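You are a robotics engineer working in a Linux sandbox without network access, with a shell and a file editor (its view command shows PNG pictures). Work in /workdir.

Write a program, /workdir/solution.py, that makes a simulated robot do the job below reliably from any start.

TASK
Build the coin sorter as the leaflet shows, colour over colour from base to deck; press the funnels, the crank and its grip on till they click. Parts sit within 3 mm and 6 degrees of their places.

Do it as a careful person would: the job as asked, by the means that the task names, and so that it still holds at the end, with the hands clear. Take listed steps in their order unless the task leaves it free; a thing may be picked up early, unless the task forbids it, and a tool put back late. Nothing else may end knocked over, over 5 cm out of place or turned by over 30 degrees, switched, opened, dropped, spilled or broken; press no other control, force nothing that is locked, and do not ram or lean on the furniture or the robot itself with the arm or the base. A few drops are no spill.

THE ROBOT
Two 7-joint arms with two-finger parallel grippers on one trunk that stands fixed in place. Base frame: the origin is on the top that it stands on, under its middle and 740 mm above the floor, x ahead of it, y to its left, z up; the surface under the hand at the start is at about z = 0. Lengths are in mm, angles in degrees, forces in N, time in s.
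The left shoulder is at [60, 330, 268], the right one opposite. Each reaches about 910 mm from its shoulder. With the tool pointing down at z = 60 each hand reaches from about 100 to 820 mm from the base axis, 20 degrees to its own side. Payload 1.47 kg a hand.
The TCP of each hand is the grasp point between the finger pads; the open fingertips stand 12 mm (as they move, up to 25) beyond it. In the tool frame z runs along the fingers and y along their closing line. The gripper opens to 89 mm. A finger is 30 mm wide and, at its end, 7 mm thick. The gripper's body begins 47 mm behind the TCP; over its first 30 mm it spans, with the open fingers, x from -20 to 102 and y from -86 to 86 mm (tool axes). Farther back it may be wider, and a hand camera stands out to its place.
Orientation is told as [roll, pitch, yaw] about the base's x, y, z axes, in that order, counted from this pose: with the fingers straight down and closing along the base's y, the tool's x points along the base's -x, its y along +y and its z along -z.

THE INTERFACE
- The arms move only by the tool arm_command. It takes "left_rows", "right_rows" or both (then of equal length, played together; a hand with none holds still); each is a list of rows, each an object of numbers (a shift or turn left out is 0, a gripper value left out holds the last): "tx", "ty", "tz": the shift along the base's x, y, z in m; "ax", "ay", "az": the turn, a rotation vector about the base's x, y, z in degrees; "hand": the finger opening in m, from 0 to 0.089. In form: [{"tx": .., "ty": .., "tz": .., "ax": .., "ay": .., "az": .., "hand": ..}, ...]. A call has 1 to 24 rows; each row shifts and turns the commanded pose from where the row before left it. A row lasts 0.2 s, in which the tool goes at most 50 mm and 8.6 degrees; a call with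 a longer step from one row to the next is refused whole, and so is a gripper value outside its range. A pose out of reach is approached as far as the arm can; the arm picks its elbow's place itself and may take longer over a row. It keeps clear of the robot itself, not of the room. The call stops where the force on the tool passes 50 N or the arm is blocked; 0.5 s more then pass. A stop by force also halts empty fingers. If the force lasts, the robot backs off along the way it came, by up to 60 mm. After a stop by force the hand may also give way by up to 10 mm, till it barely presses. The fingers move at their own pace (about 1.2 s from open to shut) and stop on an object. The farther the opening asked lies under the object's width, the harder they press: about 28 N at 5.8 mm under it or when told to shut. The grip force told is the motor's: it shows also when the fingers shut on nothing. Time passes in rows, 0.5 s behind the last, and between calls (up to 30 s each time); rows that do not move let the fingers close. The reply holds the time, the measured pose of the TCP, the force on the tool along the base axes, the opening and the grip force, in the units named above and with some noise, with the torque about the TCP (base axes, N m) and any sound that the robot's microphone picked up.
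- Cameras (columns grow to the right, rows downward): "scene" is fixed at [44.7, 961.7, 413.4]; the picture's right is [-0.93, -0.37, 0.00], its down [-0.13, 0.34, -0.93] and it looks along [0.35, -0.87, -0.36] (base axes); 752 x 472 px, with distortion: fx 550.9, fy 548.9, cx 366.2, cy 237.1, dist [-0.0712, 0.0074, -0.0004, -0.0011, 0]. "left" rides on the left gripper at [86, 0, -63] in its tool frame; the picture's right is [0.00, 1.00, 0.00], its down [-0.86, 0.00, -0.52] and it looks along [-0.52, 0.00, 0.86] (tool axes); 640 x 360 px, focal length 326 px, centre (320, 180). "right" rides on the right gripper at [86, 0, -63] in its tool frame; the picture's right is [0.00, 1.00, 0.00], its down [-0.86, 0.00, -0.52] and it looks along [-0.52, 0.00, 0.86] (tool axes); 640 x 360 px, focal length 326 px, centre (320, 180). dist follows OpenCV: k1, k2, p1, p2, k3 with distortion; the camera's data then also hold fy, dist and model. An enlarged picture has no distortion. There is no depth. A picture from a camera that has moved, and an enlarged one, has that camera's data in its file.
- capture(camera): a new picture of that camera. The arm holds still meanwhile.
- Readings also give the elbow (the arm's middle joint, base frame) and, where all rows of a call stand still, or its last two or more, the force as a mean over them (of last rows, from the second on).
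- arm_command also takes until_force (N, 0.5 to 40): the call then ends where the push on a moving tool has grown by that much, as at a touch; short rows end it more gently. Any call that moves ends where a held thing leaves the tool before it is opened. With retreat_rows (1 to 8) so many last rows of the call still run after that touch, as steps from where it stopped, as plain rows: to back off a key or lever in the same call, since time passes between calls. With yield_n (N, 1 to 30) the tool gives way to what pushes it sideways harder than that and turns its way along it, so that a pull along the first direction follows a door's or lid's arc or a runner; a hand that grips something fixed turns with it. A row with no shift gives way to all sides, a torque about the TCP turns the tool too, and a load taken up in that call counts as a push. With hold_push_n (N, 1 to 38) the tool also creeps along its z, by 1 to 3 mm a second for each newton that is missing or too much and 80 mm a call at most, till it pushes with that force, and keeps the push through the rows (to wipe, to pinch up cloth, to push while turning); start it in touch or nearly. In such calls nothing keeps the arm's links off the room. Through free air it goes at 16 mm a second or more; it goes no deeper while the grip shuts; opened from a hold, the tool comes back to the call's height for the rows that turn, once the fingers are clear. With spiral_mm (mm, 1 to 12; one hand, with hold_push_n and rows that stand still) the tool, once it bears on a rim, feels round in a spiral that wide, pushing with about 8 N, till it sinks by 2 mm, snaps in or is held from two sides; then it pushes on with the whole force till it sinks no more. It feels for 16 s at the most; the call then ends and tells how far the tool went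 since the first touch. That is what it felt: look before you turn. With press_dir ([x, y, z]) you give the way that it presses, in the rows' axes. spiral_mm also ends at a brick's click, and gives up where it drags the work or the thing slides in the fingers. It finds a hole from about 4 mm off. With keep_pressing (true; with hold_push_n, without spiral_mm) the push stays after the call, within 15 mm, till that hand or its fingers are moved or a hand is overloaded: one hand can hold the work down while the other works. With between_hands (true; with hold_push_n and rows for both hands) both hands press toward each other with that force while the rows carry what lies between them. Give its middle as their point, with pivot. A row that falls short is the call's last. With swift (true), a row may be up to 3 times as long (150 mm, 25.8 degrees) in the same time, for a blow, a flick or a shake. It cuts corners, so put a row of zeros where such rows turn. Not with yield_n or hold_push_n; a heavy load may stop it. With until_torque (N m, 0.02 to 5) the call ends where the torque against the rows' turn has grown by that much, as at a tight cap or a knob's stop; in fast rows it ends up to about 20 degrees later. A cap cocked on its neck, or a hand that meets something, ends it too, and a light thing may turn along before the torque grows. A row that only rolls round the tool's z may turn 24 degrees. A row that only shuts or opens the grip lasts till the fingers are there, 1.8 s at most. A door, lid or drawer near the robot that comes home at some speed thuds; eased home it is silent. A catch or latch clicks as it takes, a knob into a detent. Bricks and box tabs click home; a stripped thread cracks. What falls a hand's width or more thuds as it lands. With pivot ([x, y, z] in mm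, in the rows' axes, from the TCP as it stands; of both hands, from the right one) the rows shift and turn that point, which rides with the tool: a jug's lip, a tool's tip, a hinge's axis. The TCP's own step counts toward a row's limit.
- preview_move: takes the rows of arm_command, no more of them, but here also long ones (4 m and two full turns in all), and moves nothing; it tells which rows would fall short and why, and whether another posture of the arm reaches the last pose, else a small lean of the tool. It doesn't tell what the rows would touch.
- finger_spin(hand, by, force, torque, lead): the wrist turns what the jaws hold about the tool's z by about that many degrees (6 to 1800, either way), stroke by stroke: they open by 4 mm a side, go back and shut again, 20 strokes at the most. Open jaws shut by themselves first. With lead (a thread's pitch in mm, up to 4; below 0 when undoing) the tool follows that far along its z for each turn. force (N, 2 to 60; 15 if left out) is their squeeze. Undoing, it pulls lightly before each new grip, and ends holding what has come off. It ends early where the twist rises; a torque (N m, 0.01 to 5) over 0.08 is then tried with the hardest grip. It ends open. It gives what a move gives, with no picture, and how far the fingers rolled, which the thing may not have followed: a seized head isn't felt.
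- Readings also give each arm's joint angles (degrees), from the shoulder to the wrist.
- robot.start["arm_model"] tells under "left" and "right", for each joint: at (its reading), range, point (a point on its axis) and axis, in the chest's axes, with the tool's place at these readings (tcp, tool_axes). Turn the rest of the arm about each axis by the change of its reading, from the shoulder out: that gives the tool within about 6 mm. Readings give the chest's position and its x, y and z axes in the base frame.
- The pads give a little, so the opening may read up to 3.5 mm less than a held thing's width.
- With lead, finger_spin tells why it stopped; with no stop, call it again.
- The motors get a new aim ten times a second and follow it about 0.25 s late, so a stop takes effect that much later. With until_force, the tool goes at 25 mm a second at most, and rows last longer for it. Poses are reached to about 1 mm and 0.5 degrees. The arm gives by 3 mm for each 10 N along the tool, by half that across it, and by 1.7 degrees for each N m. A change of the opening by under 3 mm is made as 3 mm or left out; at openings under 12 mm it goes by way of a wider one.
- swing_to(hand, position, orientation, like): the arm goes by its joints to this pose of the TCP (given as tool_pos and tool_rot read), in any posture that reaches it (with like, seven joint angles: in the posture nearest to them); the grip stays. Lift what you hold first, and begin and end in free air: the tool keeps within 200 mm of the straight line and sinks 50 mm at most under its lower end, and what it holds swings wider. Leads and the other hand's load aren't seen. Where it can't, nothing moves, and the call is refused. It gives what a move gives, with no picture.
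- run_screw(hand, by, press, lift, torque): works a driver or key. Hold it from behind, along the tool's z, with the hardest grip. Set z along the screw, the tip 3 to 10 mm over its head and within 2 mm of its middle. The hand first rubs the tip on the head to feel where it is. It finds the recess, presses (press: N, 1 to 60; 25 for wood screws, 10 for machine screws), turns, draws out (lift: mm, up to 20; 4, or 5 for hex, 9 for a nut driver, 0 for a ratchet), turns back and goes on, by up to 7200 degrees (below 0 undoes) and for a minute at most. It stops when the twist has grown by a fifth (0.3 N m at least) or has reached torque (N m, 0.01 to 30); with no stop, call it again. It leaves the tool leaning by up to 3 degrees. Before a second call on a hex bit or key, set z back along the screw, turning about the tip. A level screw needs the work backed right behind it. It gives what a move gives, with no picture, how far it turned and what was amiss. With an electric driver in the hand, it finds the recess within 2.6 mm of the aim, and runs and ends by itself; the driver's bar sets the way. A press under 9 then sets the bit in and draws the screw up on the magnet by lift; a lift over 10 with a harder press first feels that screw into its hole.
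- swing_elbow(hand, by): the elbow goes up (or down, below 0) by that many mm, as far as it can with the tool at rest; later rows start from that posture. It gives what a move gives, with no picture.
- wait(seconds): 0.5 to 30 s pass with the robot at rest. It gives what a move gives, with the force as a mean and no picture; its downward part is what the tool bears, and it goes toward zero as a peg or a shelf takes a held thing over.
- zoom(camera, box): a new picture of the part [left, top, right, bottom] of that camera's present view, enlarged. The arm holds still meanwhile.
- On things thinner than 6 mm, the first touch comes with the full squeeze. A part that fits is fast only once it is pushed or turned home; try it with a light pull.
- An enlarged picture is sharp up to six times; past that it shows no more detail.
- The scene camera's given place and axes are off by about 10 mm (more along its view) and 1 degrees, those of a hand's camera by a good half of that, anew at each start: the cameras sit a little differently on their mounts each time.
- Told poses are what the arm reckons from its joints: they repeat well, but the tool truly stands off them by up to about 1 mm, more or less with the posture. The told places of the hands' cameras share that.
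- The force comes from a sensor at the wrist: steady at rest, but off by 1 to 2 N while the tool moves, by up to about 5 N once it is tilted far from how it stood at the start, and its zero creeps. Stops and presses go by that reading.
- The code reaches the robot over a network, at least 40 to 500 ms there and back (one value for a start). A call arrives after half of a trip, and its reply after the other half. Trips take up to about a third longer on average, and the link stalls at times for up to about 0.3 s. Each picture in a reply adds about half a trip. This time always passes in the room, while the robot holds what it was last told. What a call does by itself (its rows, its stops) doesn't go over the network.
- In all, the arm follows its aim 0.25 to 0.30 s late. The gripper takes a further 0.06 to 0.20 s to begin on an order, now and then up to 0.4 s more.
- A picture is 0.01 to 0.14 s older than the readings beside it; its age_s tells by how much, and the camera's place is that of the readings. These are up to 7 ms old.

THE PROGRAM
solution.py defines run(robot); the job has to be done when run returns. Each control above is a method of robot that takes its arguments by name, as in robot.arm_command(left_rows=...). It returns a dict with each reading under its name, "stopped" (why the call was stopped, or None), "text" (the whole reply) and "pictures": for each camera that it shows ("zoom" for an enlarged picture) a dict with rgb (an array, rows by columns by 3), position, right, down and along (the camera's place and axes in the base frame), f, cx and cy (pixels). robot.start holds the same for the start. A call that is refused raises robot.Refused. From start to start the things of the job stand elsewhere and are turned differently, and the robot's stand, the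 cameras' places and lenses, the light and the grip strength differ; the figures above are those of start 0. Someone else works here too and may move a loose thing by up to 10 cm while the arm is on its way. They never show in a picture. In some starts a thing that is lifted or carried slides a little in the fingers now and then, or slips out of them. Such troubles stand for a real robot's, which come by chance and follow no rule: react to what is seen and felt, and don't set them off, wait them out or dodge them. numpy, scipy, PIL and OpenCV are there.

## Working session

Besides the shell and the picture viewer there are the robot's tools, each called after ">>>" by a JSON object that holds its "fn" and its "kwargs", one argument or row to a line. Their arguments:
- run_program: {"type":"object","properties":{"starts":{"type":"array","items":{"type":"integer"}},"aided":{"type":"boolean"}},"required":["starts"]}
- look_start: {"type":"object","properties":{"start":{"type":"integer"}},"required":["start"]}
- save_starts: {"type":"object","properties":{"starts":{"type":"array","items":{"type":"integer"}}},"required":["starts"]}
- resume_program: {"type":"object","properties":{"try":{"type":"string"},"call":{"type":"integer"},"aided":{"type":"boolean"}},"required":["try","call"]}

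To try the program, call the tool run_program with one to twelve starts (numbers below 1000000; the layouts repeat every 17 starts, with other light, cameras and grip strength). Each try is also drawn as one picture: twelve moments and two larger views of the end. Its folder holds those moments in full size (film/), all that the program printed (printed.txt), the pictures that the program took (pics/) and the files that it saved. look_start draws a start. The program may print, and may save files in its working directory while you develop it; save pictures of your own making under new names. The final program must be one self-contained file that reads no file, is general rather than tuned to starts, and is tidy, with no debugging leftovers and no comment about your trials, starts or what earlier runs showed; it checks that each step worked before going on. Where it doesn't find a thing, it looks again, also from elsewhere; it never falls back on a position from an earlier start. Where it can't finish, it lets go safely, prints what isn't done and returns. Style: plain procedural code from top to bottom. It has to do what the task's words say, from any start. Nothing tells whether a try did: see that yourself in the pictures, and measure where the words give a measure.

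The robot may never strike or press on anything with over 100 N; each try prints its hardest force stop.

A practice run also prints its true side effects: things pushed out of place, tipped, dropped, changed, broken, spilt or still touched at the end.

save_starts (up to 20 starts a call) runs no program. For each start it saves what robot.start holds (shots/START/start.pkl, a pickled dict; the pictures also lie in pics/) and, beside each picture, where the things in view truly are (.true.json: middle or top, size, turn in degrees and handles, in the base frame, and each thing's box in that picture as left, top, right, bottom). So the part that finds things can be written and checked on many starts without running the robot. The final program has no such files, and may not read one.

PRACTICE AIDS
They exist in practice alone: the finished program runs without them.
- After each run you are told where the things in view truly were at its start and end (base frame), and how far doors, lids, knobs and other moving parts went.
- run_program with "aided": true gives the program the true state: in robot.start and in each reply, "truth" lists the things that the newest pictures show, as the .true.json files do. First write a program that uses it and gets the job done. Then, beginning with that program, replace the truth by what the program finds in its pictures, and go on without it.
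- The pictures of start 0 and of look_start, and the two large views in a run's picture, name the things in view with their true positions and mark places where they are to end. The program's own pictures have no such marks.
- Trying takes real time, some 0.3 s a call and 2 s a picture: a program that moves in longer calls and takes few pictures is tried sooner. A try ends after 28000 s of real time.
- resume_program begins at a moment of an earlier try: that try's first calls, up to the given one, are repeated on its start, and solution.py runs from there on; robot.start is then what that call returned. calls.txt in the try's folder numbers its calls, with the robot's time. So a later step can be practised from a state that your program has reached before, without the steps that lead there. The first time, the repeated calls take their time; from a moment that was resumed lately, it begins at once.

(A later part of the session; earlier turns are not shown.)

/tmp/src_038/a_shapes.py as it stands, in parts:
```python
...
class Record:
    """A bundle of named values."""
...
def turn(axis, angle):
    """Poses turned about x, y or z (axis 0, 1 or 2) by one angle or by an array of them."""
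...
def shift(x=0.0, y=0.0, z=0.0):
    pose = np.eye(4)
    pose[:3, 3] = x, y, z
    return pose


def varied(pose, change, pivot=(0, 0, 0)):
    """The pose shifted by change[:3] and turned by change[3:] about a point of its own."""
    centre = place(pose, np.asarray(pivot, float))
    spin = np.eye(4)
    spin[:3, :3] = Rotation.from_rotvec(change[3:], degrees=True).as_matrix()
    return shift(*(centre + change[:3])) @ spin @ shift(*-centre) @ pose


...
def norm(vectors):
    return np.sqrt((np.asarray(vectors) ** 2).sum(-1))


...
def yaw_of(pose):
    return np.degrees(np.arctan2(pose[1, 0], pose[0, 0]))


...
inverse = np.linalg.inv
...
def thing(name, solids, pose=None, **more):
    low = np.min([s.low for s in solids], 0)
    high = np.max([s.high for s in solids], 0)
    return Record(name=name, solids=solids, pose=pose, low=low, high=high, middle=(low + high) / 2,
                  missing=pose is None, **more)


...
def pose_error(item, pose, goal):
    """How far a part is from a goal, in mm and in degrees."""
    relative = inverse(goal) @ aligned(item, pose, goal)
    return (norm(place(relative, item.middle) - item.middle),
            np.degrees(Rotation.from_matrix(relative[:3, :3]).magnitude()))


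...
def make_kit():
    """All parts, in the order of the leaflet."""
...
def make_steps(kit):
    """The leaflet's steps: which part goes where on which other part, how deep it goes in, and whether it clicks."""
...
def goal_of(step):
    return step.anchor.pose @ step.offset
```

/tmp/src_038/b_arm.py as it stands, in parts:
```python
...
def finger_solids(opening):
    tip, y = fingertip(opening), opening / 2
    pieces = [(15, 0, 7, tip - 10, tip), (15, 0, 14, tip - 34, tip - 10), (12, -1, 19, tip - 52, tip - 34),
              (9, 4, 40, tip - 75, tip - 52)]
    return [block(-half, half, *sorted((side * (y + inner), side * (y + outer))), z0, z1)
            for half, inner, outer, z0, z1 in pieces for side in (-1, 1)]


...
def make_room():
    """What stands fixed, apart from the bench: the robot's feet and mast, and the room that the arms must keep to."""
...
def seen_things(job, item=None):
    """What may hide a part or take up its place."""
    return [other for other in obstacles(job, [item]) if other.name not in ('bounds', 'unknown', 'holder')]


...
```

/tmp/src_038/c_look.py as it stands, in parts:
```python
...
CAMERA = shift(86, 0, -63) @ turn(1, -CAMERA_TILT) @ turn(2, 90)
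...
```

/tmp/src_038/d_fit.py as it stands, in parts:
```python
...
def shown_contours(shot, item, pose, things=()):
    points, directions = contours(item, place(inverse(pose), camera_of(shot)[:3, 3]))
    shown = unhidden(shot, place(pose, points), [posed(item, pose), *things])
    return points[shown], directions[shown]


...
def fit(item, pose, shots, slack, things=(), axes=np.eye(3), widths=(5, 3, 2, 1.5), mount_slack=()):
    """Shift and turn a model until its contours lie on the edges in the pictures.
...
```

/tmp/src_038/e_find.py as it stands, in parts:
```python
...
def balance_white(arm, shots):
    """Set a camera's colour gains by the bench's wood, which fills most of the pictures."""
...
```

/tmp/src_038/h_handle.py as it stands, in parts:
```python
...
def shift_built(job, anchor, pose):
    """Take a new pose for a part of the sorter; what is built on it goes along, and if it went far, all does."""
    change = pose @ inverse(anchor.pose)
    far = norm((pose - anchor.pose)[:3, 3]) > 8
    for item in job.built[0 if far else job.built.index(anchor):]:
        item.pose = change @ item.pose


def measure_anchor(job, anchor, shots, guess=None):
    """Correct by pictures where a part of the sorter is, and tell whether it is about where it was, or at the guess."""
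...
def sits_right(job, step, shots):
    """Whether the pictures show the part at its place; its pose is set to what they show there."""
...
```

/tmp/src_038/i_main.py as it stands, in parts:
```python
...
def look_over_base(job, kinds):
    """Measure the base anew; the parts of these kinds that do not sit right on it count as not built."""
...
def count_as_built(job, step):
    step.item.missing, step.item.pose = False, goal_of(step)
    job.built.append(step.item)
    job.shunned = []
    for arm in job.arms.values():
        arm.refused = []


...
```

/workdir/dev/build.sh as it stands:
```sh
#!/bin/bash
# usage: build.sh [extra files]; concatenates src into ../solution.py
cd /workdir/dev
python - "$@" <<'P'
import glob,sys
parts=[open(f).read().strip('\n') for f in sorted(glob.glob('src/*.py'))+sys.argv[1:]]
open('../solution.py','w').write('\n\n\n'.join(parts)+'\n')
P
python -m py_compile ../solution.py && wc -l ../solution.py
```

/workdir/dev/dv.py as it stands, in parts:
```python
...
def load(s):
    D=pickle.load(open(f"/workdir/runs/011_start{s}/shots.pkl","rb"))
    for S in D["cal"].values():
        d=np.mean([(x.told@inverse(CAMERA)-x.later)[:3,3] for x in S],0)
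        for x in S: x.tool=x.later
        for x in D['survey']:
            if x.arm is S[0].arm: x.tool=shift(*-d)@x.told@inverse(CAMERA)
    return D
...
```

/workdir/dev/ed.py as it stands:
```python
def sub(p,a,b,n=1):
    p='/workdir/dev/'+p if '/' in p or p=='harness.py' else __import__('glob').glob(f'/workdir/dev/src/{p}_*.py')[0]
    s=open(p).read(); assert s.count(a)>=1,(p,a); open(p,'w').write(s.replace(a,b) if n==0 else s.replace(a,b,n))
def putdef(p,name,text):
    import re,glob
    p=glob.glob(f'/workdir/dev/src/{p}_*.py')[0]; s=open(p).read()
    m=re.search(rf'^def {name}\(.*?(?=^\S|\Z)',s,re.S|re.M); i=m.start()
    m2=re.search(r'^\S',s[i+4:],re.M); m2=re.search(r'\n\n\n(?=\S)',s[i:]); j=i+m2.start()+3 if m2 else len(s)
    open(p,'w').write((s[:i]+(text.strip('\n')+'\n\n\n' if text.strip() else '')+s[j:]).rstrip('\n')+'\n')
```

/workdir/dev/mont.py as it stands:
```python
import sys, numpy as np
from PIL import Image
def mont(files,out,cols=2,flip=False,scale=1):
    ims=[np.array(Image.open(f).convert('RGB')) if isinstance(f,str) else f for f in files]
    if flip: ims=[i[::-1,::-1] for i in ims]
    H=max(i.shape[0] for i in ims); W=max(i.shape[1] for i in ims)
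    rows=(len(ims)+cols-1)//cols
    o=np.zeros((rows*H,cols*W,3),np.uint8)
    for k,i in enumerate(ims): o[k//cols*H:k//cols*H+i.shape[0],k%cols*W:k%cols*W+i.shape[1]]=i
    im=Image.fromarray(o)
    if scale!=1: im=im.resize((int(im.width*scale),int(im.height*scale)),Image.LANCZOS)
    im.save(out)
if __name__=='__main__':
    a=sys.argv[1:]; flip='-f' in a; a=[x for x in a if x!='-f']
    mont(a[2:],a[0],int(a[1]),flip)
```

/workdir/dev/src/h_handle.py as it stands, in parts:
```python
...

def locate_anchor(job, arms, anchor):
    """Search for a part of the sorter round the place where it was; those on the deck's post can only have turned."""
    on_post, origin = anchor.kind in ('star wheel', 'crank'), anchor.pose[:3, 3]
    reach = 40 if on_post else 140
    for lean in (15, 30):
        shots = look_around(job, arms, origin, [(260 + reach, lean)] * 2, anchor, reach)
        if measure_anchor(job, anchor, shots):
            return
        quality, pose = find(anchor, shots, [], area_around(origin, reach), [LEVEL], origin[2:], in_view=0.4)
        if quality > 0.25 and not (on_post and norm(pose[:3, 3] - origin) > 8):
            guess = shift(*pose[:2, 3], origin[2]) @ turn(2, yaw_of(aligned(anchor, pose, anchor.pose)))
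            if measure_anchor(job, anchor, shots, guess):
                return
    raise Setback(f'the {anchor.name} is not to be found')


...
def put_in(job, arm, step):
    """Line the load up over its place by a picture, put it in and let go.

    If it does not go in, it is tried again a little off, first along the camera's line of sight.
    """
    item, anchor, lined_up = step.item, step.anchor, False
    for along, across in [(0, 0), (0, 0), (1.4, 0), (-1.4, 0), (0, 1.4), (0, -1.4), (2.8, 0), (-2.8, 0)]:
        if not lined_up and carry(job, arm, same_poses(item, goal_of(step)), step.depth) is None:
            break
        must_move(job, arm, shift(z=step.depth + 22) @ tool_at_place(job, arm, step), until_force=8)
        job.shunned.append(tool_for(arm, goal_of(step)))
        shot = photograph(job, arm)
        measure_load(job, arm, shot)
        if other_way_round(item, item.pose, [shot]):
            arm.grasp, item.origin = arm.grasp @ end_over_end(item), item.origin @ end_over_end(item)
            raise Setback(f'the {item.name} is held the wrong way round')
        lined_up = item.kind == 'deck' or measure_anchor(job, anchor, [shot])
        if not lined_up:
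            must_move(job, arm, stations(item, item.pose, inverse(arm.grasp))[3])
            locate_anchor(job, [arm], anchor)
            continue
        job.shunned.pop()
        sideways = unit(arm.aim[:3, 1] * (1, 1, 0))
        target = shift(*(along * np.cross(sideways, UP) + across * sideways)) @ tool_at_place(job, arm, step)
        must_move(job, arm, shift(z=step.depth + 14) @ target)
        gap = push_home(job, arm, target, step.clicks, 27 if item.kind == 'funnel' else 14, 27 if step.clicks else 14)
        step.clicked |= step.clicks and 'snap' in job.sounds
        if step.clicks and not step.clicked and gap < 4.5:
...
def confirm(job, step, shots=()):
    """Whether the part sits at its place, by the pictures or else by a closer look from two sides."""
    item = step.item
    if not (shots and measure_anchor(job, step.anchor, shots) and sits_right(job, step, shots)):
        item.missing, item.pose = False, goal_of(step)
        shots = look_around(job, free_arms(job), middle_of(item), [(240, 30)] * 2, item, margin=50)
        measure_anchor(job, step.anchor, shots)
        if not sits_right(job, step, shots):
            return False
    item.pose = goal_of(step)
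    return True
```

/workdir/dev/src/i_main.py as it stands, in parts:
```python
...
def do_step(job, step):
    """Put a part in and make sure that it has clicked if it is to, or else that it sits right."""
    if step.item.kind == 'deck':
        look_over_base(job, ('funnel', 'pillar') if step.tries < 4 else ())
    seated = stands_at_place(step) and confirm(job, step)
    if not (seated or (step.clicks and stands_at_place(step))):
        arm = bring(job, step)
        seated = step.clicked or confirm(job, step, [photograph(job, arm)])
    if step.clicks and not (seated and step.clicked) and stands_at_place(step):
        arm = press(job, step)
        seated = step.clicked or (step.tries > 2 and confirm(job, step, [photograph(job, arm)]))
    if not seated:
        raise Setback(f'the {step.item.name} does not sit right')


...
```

View /tmp/v.png

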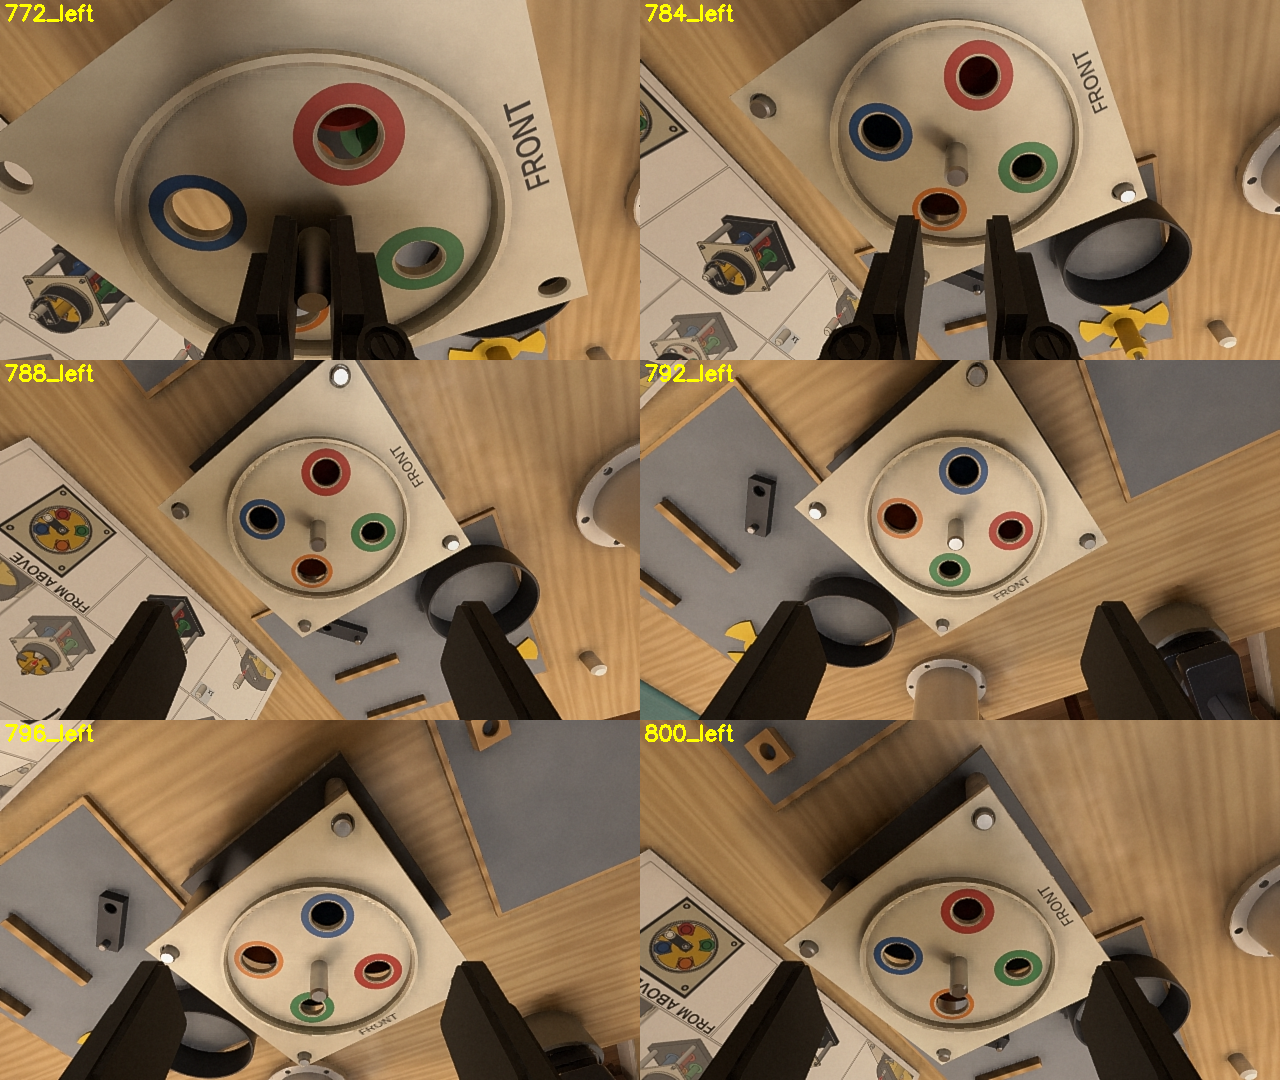

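```bash
cd /workdir; grep -l "deck does not sit right" runs/*/printed.txt; cat runs/0{33,38,39}*/printed.txt | sort | uniq -c | sort -rn; ls runs/039_start478/pics | grep png | sort -n | head -40 | tr '\n' ' '; cat dev/rs.py
```

```text
runs/039_start478/printed.txt
     36 The coin sorter is built.
      8 Setback: the right hand was stopped on its way (the held thing left the tool).
      6 Setback: the orange tube cannot be reached.
      5 Setback: the green tube cannot be reached.
      4 Setback: the right arm was stopped on its way (the held thing left the tool).
      4 Setback: the left arm was stopped on its way (the held thing left the tool).
      3 Setback: the right arm has no clear way.
      2 Setback: the right hand was stopped on its way.
      2 Setback: the red tube cannot be reached.
      2 Setback: the red funnel does not lie as it did.
      2 Setback: the orange funnel does not lie as it did.
      2 Setback: the left hand was stopped on its way (the held thing left the tool).
      2 Setback: the left arm was stopped on its way.
      2 Setback: the green funnel is not to be found.
      2 Setback: the green funnel does not sit right.
      2 Setback: the green funnel does not lie as it did.
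      2 Setback: the blue tube cannot be reached.
      1 Setback: the star wheel does not lie as it did.
      1 Setback: the pillar has slipped out.
      1 Setback: the hopper ring does not lie as it did.
      1 Setback: the grip does not lie as it did.
      1 Setback: the grip cannot be reached.
      1 Setback: the green funnel cannot be made out in the fingers.
      1 Setback: the deck does not sit right.
      1 Setback: the crank does not lie as it did.
      1 Setback: the blue tube does not lie as it did.
000_left.png 000_right.png 000_scene.png 016_right.png 020_right.png 026_right.png 031_right.png 043_left.png 046_left.png 052_left.png 057_left.png 062_zoom.png 068_zoom.png 076_zoom.png 082_zoom.png 090_zoom.png 104_zoom.png 110_zoom.png 117_zoom.png 123_zoom.png 131_zoom.png 136_zoom.png 140_zoom.png 146_zoom.png 153_zoom.png 156_zoom.png 161_zoom.png 164_zoom.png 169_zoom.png 175_zoom.png 180_zoom.png 183_zoom.png 189_zoom.png 194_zoom.png 197_zoom.png 210_left.png 218_zoom.png 229_zoom.png 232_zoom.png 245_right.png from dv import *
import glob as _g
def rundir(n,s=None):
    g=_g.glob(f'/workdir/runs/{int(n):03d}_start{"*" if s is None else s}'); return g[0]
def getshot(d,n):
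    D=pickle.load(open(f'{d}/shot{n}.pkl','rb'))
    arm=Record(name=D['arm'],mount=D['mount'],gains=D['gains'],load=None,refused=[])
    kit=make_kit()
    for p,q in zip(kit,D['poses']): p.pose=q; p.missing=q is None
    room=make_room()
    for name,pose in D['room']:
        if name=='leaflet': L=make_leaflet(); L.pose=pose; L.missing=False; room.append(L)
    s=Record(arm=arm,rgb=cv2.imdecode(D['png'],1),tool=D['tool'],focal=D['focal'],centre=D['centre'],fingers=thing('fingers',finger_solids(D['opening']),D['tool']),layers={},kit=kit,room=room,n=n,D=D)
    return s
def named(s,name): return next(p for p in s.kit if p.name==name)
def others(s,item): return [p for p in s.kit+s.room if p.pose is not None and p is not item and p.name!='bounds']
def offjob(run,st,n,built=1):
    d=rundir(run,st); last=getshot(d,n); S=[getshot(d,k) for k in range(1,9)]
    cal={}
    for k in range(19,max(n,45)+1)[::-1]:
        s=getshot(d,k); cal.setdefault(s.arm.name,s.arm)
    for k in range(46,100):
        if len(cal)==2 or not __import__('os').path.exists(f'{d}/shot{k}.pkl'): break
        s=getshot(d,k); cal.setdefault(s.arm.name,s.arm)
    for s in S: s.arm=cal[s.arm.name]
    start=pickle.load(open('/workdir/shots/0/start.pkl','rb'))
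    room=[thing('leaflet',t.solids,t.pose) if t.name=='leaflet' else t for t in last.room]
    room+=[thing('holder', [lathe([(10, 0), (17, 0), (17, 21), (10, 21)])], p) for nm,p in last.D['room'] if nm=='holder']
    job=Record(readings=dict(start),room=room,kit=last.kit,built=last.kit[:built],steps=make_steps(last.kit),arms={n:make_arm(start,n) for n in HANDS},overview=S,refused=[],shunned=[],dice=np.random.default_rng(0))
    for arm in job.arms.values():
        spot = shift(330, 1.25 * arm.shoulder[1] + 90 * (arm.shoulder[1] < 0), 350)
        arm.rest=min(filter(None,[best_posture(job, arm, [spot @ turn(2, yaw) @ FINGERS_DOWN]) for yaw in range(0, 360, 30)]), key=first)[1]
    return job
if __name__=='__main__':
    a=sys.argv[1:]; raw='-r' in a; a=[x for x in a if x!='-r']; d=rundir(*a[0].split(':')); ims=[]
    for n in a[1:]:
        s=getshot(d,int(n)); K=[p for p in s.kit if p.pose is not None]
        im=s.rgb.copy() if raw else cv2.resize(draw(s,K,things=K),None,fx=.5,fy=.5,interpolation=cv2.INTER_AREA)
        cv2.putText(im,n,(4,16),0,.5,(255,255,0),1); ims.append(im)
    mont(ims,'/tmp/v.png',2)
```

```bash
cd /workdir/dev; head -30 dv.py; cat > t70.py <<'E'
from dv import *
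import json
d='/workdir/runs/039_start478/pics/'
arm=Record(name='left',mount=np.eye(4),gains=np.ones(3),load=None,refused=[])
def pic(n,opening=88):
    J=json.load(open(d+n+'.json')); cam=np.eye(4)
    R=np.c_[J['right'],J['down'],J['along']]; u,_,v=np.linalg.svd(R); cam[:3,:3]=u@v; cam[:3,3]=J['position']
    tool=cam@inverse(CAMERA)
    return Record(arm=arm,rgb=cv2.imread(d+n+'.png')[...,::-1].copy(),tool=tool,focal=J['f'],centre=np.array([J['cx'],J['cy']])-.5,fingers=thing('fingers',finger_solids(opening),tool),layers={},n=n)
over=[pic(n+'_left') for n in ('043','046','052','057')]
balance_white(arm,over)
cal=[pic(n+'_zoom') for n in ('062','068','076','082','090')]
kit=make_kit(); base=kit[0]; base.pose=shift(343,145.3,0)@turn(2,-82); base.missing=False
for w in ((20,14,10,8),(8,5,3,2,1.5),(8,5,3,2,1.5)):
    base.pose,sh=fit(base,base.pose,cal+over[:1],[3,3,.01,.01,.01,2],widths=w,mount_slack=[4,4,6,1,1,1]); print(sh,base.pose[:3,3],yaw_of(base.pose),arm.mount[:3,3])
job=Record(room=make_room(),kit=kit,built=kit[:1],steps=make_steps(kit),arms={'left':arm},shunned=[])
for s in job.steps[:12]: count_as_built(job,s)
step=job.steps[12]; deck=step.item
keep=[None if i.pose is None else i.pose.copy() for i in kit]
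def reset():
    for i,p in zip(kit,keep): i.pose=p
    deck.pose,deck.missing=goal_of(step),False
def show(shots,measure=True):
    if measure:
        things=seen_things(job,base); n=[len(shown_contours(s,base,base.pose,things)[0]) for s in shots]
        pose,share=fit(base,base.pose,shots,[3,3,.4,.03,.03,3],things,widths=(8,5,3,2,1.5))
        print([s.n for s in shots],'base points',n,'share %.2f'%share,'moves',(pose-base.pose)[:3,3].round(1),round(yaw_of(inverse(base.pose)@pose),1))
        measure_anchor(job,base,shots)
    r=sits_right(job,step,shots); print('   sits_right',r,'missing',deck.missing,np.round(pose_error(deck,deck.pose,goal_of(step)),2),deck.pose[:3,3].round(1))
    deck.pose,deck.missing=goal_of(step),False
if __name__=='__main__':
    A=[pic('784_left',22)]; B=[pic('788_left'),pic('792_left')]; C=[pic('796_left'),pic('800_left')]
    reset(); show(A); show(B); show(C)
    print('without re-measuring'); reset(); show(A,0); show(B,0); show(C,0)
E
OMP_NUM_THREADS=1 python t70.py
```

```text
import glob,pickle,json,sys,time
import numpy as np
np.set_printoptions(precision=2,suppress=True,linewidth=200)
for _f in sorted(glob.glob(__import__('os').environ.get('SRC','/workdir/dev/src')+'/*.py')): exec(compile(open(_f).read(),_f,'exec'))
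from mont import mont
STARTS=[35,36,37,38,39,40,41,43,44,47,49,50]
def load(s):
    D=pickle.load(open(f"/workdir/runs/011_start{s}/shots.pkl","rb"))
    for S in D["cal"].values():
        d=np.mean([(x.told@inverse(CAMERA)-x.later)[:3,3] for x in S],0)
        for x in S: x.tool=x.later
        for x in D['survey']:
            if x.arm is S[0].arm: x.tool=shift(*-d)@x.told@inverse(CAMERA)
    return D
NAMES={'dime':'green','cent':'red','nickel':'blue','quarter':'orange'}
def truth_name(n):
    w=n.split()
    if w[0] in NAMES: return NAMES[w[0]]+' '+w[-1]
    return {'sorter base':'base','sorter pillar':'pillar','sorting deck':'deck','sorter crank':'crank','crank grip':'grip','coin sorter leaflet':'leaflet'}.get(n,n)
def truth_kit(truth):
    kit=make_kit()
    for t in truth:
        n=truth_name(t['name']); p=next((p for p in kit if p.name==n and p.pose is None),None)
        if p is None: continue
        p.truth=t
        R=turn(2,t['yaw'])
        if t['tilt']>60: R=R@turn(0,90)
        p.pose=shift(*t['centre'])@R@shift(*-p.middle)
        if t['tilt']==0: p.pose[2,3]=t['foot_top_z'][0]
    return kit
0.7461490760065473 [343.25 144.63   0.  ] -81.99342613533021 [2.16 2.36 1.02]
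0.7594981929904142 [343.27 144.57   0.  ] -81.98155353681089 [3.23 2.09 1.26]
0.7598145326193924 [343.27 144.56   0.  ] -81.99050618280037 [3.32 2.11 1.25]
['784_left'] base points [9] share 1.00 moves [ 0.2 -1.2  0. ] -0.2
   sits_right True missing False [0.58 0.05] [343.5 143.9 107.1]
['788_left', '792_left'] base points [48, 49] share 0.67 moves [ 0.7  1.9 -0.1] -0.7
   sits_right True missing False [1.32 0.85] [344.2 144.  106.8]
['796_left', '800_left'] base points [132, 132] share 0.87 moves [-0.9 -0.6 -0.1] 0.9
   sits_right True missing False [1.11 0.24] [344.  143.9 107. ]
without re-measuring
   sits_right True missing False [0.71 0.21] [343.5 143.9 107.1]
   sits_right True missing False [1.18 0.14] [344.2 144.  106.8]
   sits_right True missing False [1.01 0.33] [344.  143.9 107. ]
```

```bash
cd /workdir/dev; cat > t71.py <<'E'
from t70 import *
A=[pic('784_left',22)]; B=[pic('788_left'),pic('792_left')]
rng=np.random.default_rng(1); m0=arm.mount.copy()
for measure in (1,0):
    rng=np.random.default_rng(1); out=[]
    for k in range(25):
        reset(); arm.mount=varied(m0,rng.normal(0,[.4,.4,.4,.1,.1,.1]))
        shift_built(job,base,varied(base.pose,rng.normal(0,[.4,.4,0,0,0,.1]))); deck.pose=goal_of(step)
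        res=[]
        for shots in (A,B):
            if measure: measure_anchor(job,base,shots)
            sits_right(job,step,shots); res.append(pose_error(deck,deck.pose,goal_of(step))[0]); deck.pose=goal_of(step)
        out.append(res)
    out=np.array(out); print('re-measure' if measure else 'keep base','mean',out.mean(0),'max',out.max(0),'over limit',(out>2.6).sum(0))
E
OMP_NUM_THREADS=1 python t71.py | tail -2
python - <<'E'
import glob,re
for d in sorted(glob.glob('/workdir/runs/0[23][0-9]_start*/log.txt')):
    L=open(d).read().split('\n'); on=False; P=[]
    for l in L:
        if '> do_step' in l: on='do_step grip' in l
        if 'set_crank' in l: on=False
        if on and 'push_home' in l:
            m=re.search(r'z\[\s*(-?\d+)\s+(-?\d+)\s+(-?\d+)\]',l); P.append((int(m.group(3)),'snap' in l))
    if P and (len(P)>1 or P[0][0]>-80): print(d.split('/')[3],P)
E
```

```text
re-measure mean [0.84 1.52] max [1.41 2.97] over limit [0 2]
keep base mean [1.11 1.46] max [1.82 2.61] over limit [0 1]
027_start340 [(-50, True)]
027_start341 [(-49, True)]
027_start343 [(-50, True)]
027_start346 [(-50, True)]
027_start349 [(-26, True)]
027_start353 [(-1, True)]
027_start355 [(-51, True)]
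028_start358 [(-1, True)]
028_start361 [(-27, False), (5, False), (-27, True)]
028_start367 [(-26, True)]
028_start369 [(-50, True)]
028_start370 [(-2, True)]
028_start372 [(-52, True)]
030_start365 [(-50, True)]
031_start373 [(-71, True)]
033_start408 [(-1, True)]
033_start409 [(-1, True)]
033_start411 [(-50, True)]
033_start412 [(-51, True)]
033_start416 [(-50, True)]
033_start417 [(-27, True)]
033_start418 [(-27, True)]
034_start438 [(-1, True)]
034_start441 [(-71, True)]
034_start442 [(-50, True)]
034_start445 [(-50, False), (-100, True)]
034_start448 [(-100, False), (-100, True)]
034_start451 [(-26, False), (20, False), (0, False)]
037_start451 [(-26, False), (-10, False), (-10, False), (-11, True)]
```

```bash
cd /workdir/dev; python - <<'E'
from ed import *
sub('h', '''def locate_anchor(job, arms, anchor):''', '''def measure_place(job, step, shots):
    """Correct by pictures where a step's place is, and tell whether that worked; the deck hides the base too much."""
    return step.item.kind == 'deck' or measure_anchor(job, step.anchor, shots)


def locate_anchor(job, arms, anchor):''')
sub('h', "lined_up = item.kind == 'deck' or measure_anchor(job, anchor, [shot])", "lined_up = measure_place(job, step, [shot])")
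sub('h', "item, anchor, lined_up = step.item, step.anchor, False", "item, lined_up = step.item, False")
sub('h', "            locate_anchor(job, [arm], anchor)", "            locate_anchor(job, [arm], step.anchor)")
sub('h', "if not (shots and measure_anchor(job, step.anchor, shots) and sits_right(job, step, shots)):", "if not (shots and measure_place(job, step, shots) and sits_right(job, step, shots)):")
sub('h', '''        measure_anchor(job, step.anchor, shots)
        if not sits_right''', '''        measure_place(job, step, shots)
        if not sits_right''')
sub('i', '''        look_over_base(job, ('funnel', 'pillar') if step.tries < 4 else ())''',
'''        covered = not step.item.missing and norm((step.item.pose - goal_of(step))[:2, 3]) < 130
        look_over_base(job, () if covered or step.tries > 3 else ('funnel', 'pillar'))''')
E
diff -r /tmp/src_038 src; ./build.sh; python chk.py
```

```text
diff -r /tmp/src_038/h_handle.py src/h_handle.py
188a189,193
> def measure_place(job, step, shots):
>     """Correct by pictures where a step's place is, and tell whether that worked; the deck hides the base too much."""
>     return step.item.kind == 'deck' or measure_anchor(job, step.anchor, shots)
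> 
> 
244c249
<     item, anchor, lined_up = step.item, step.anchor, False
---
>     item, lined_up = step.item, False
255c260
<         lined_up = item.kind == 'deck' or measure_anchor(job, anchor, [shot])
---
>         lined_up = measure_place(job, step, [shot])
258c263
<             locate_anchor(job, [arm], anchor)
---
>             locate_anchor(job, [arm], step.anchor)
312c317
<     if not (shots and measure_anchor(job, step.anchor, shots) and sits_right(job, step, shots)):
---
>     if not (shots and measure_place(job, step, shots) and sits_right(job, step, shots)):
315c320
<         measure_anchor(job, step.anchor, shots)
---
>         measure_place(job, step, shots)
diff -r /tmp/src_038/i_main.py src/i_main.py
110c110,111
<         look_over_base(job, ('funnel', 'pillar') if step.tries < 4 else ())
---
>         covered = not step.item.missing and norm((step.item.pose - goal_of(step))[:2, 3]) < 130
>         look_over_base(job, () if covered or step.tries > 3 else ('funnel', 'pillar'))
2316 ../solution.py
unused ['run']
dups []
long []
```

```bash
cd /workdir/dev; rm -rf /tmp/src_040; cp -r src /tmp/src_040; cp ../solution.py solution_040.py
```

```text
(no output)
```

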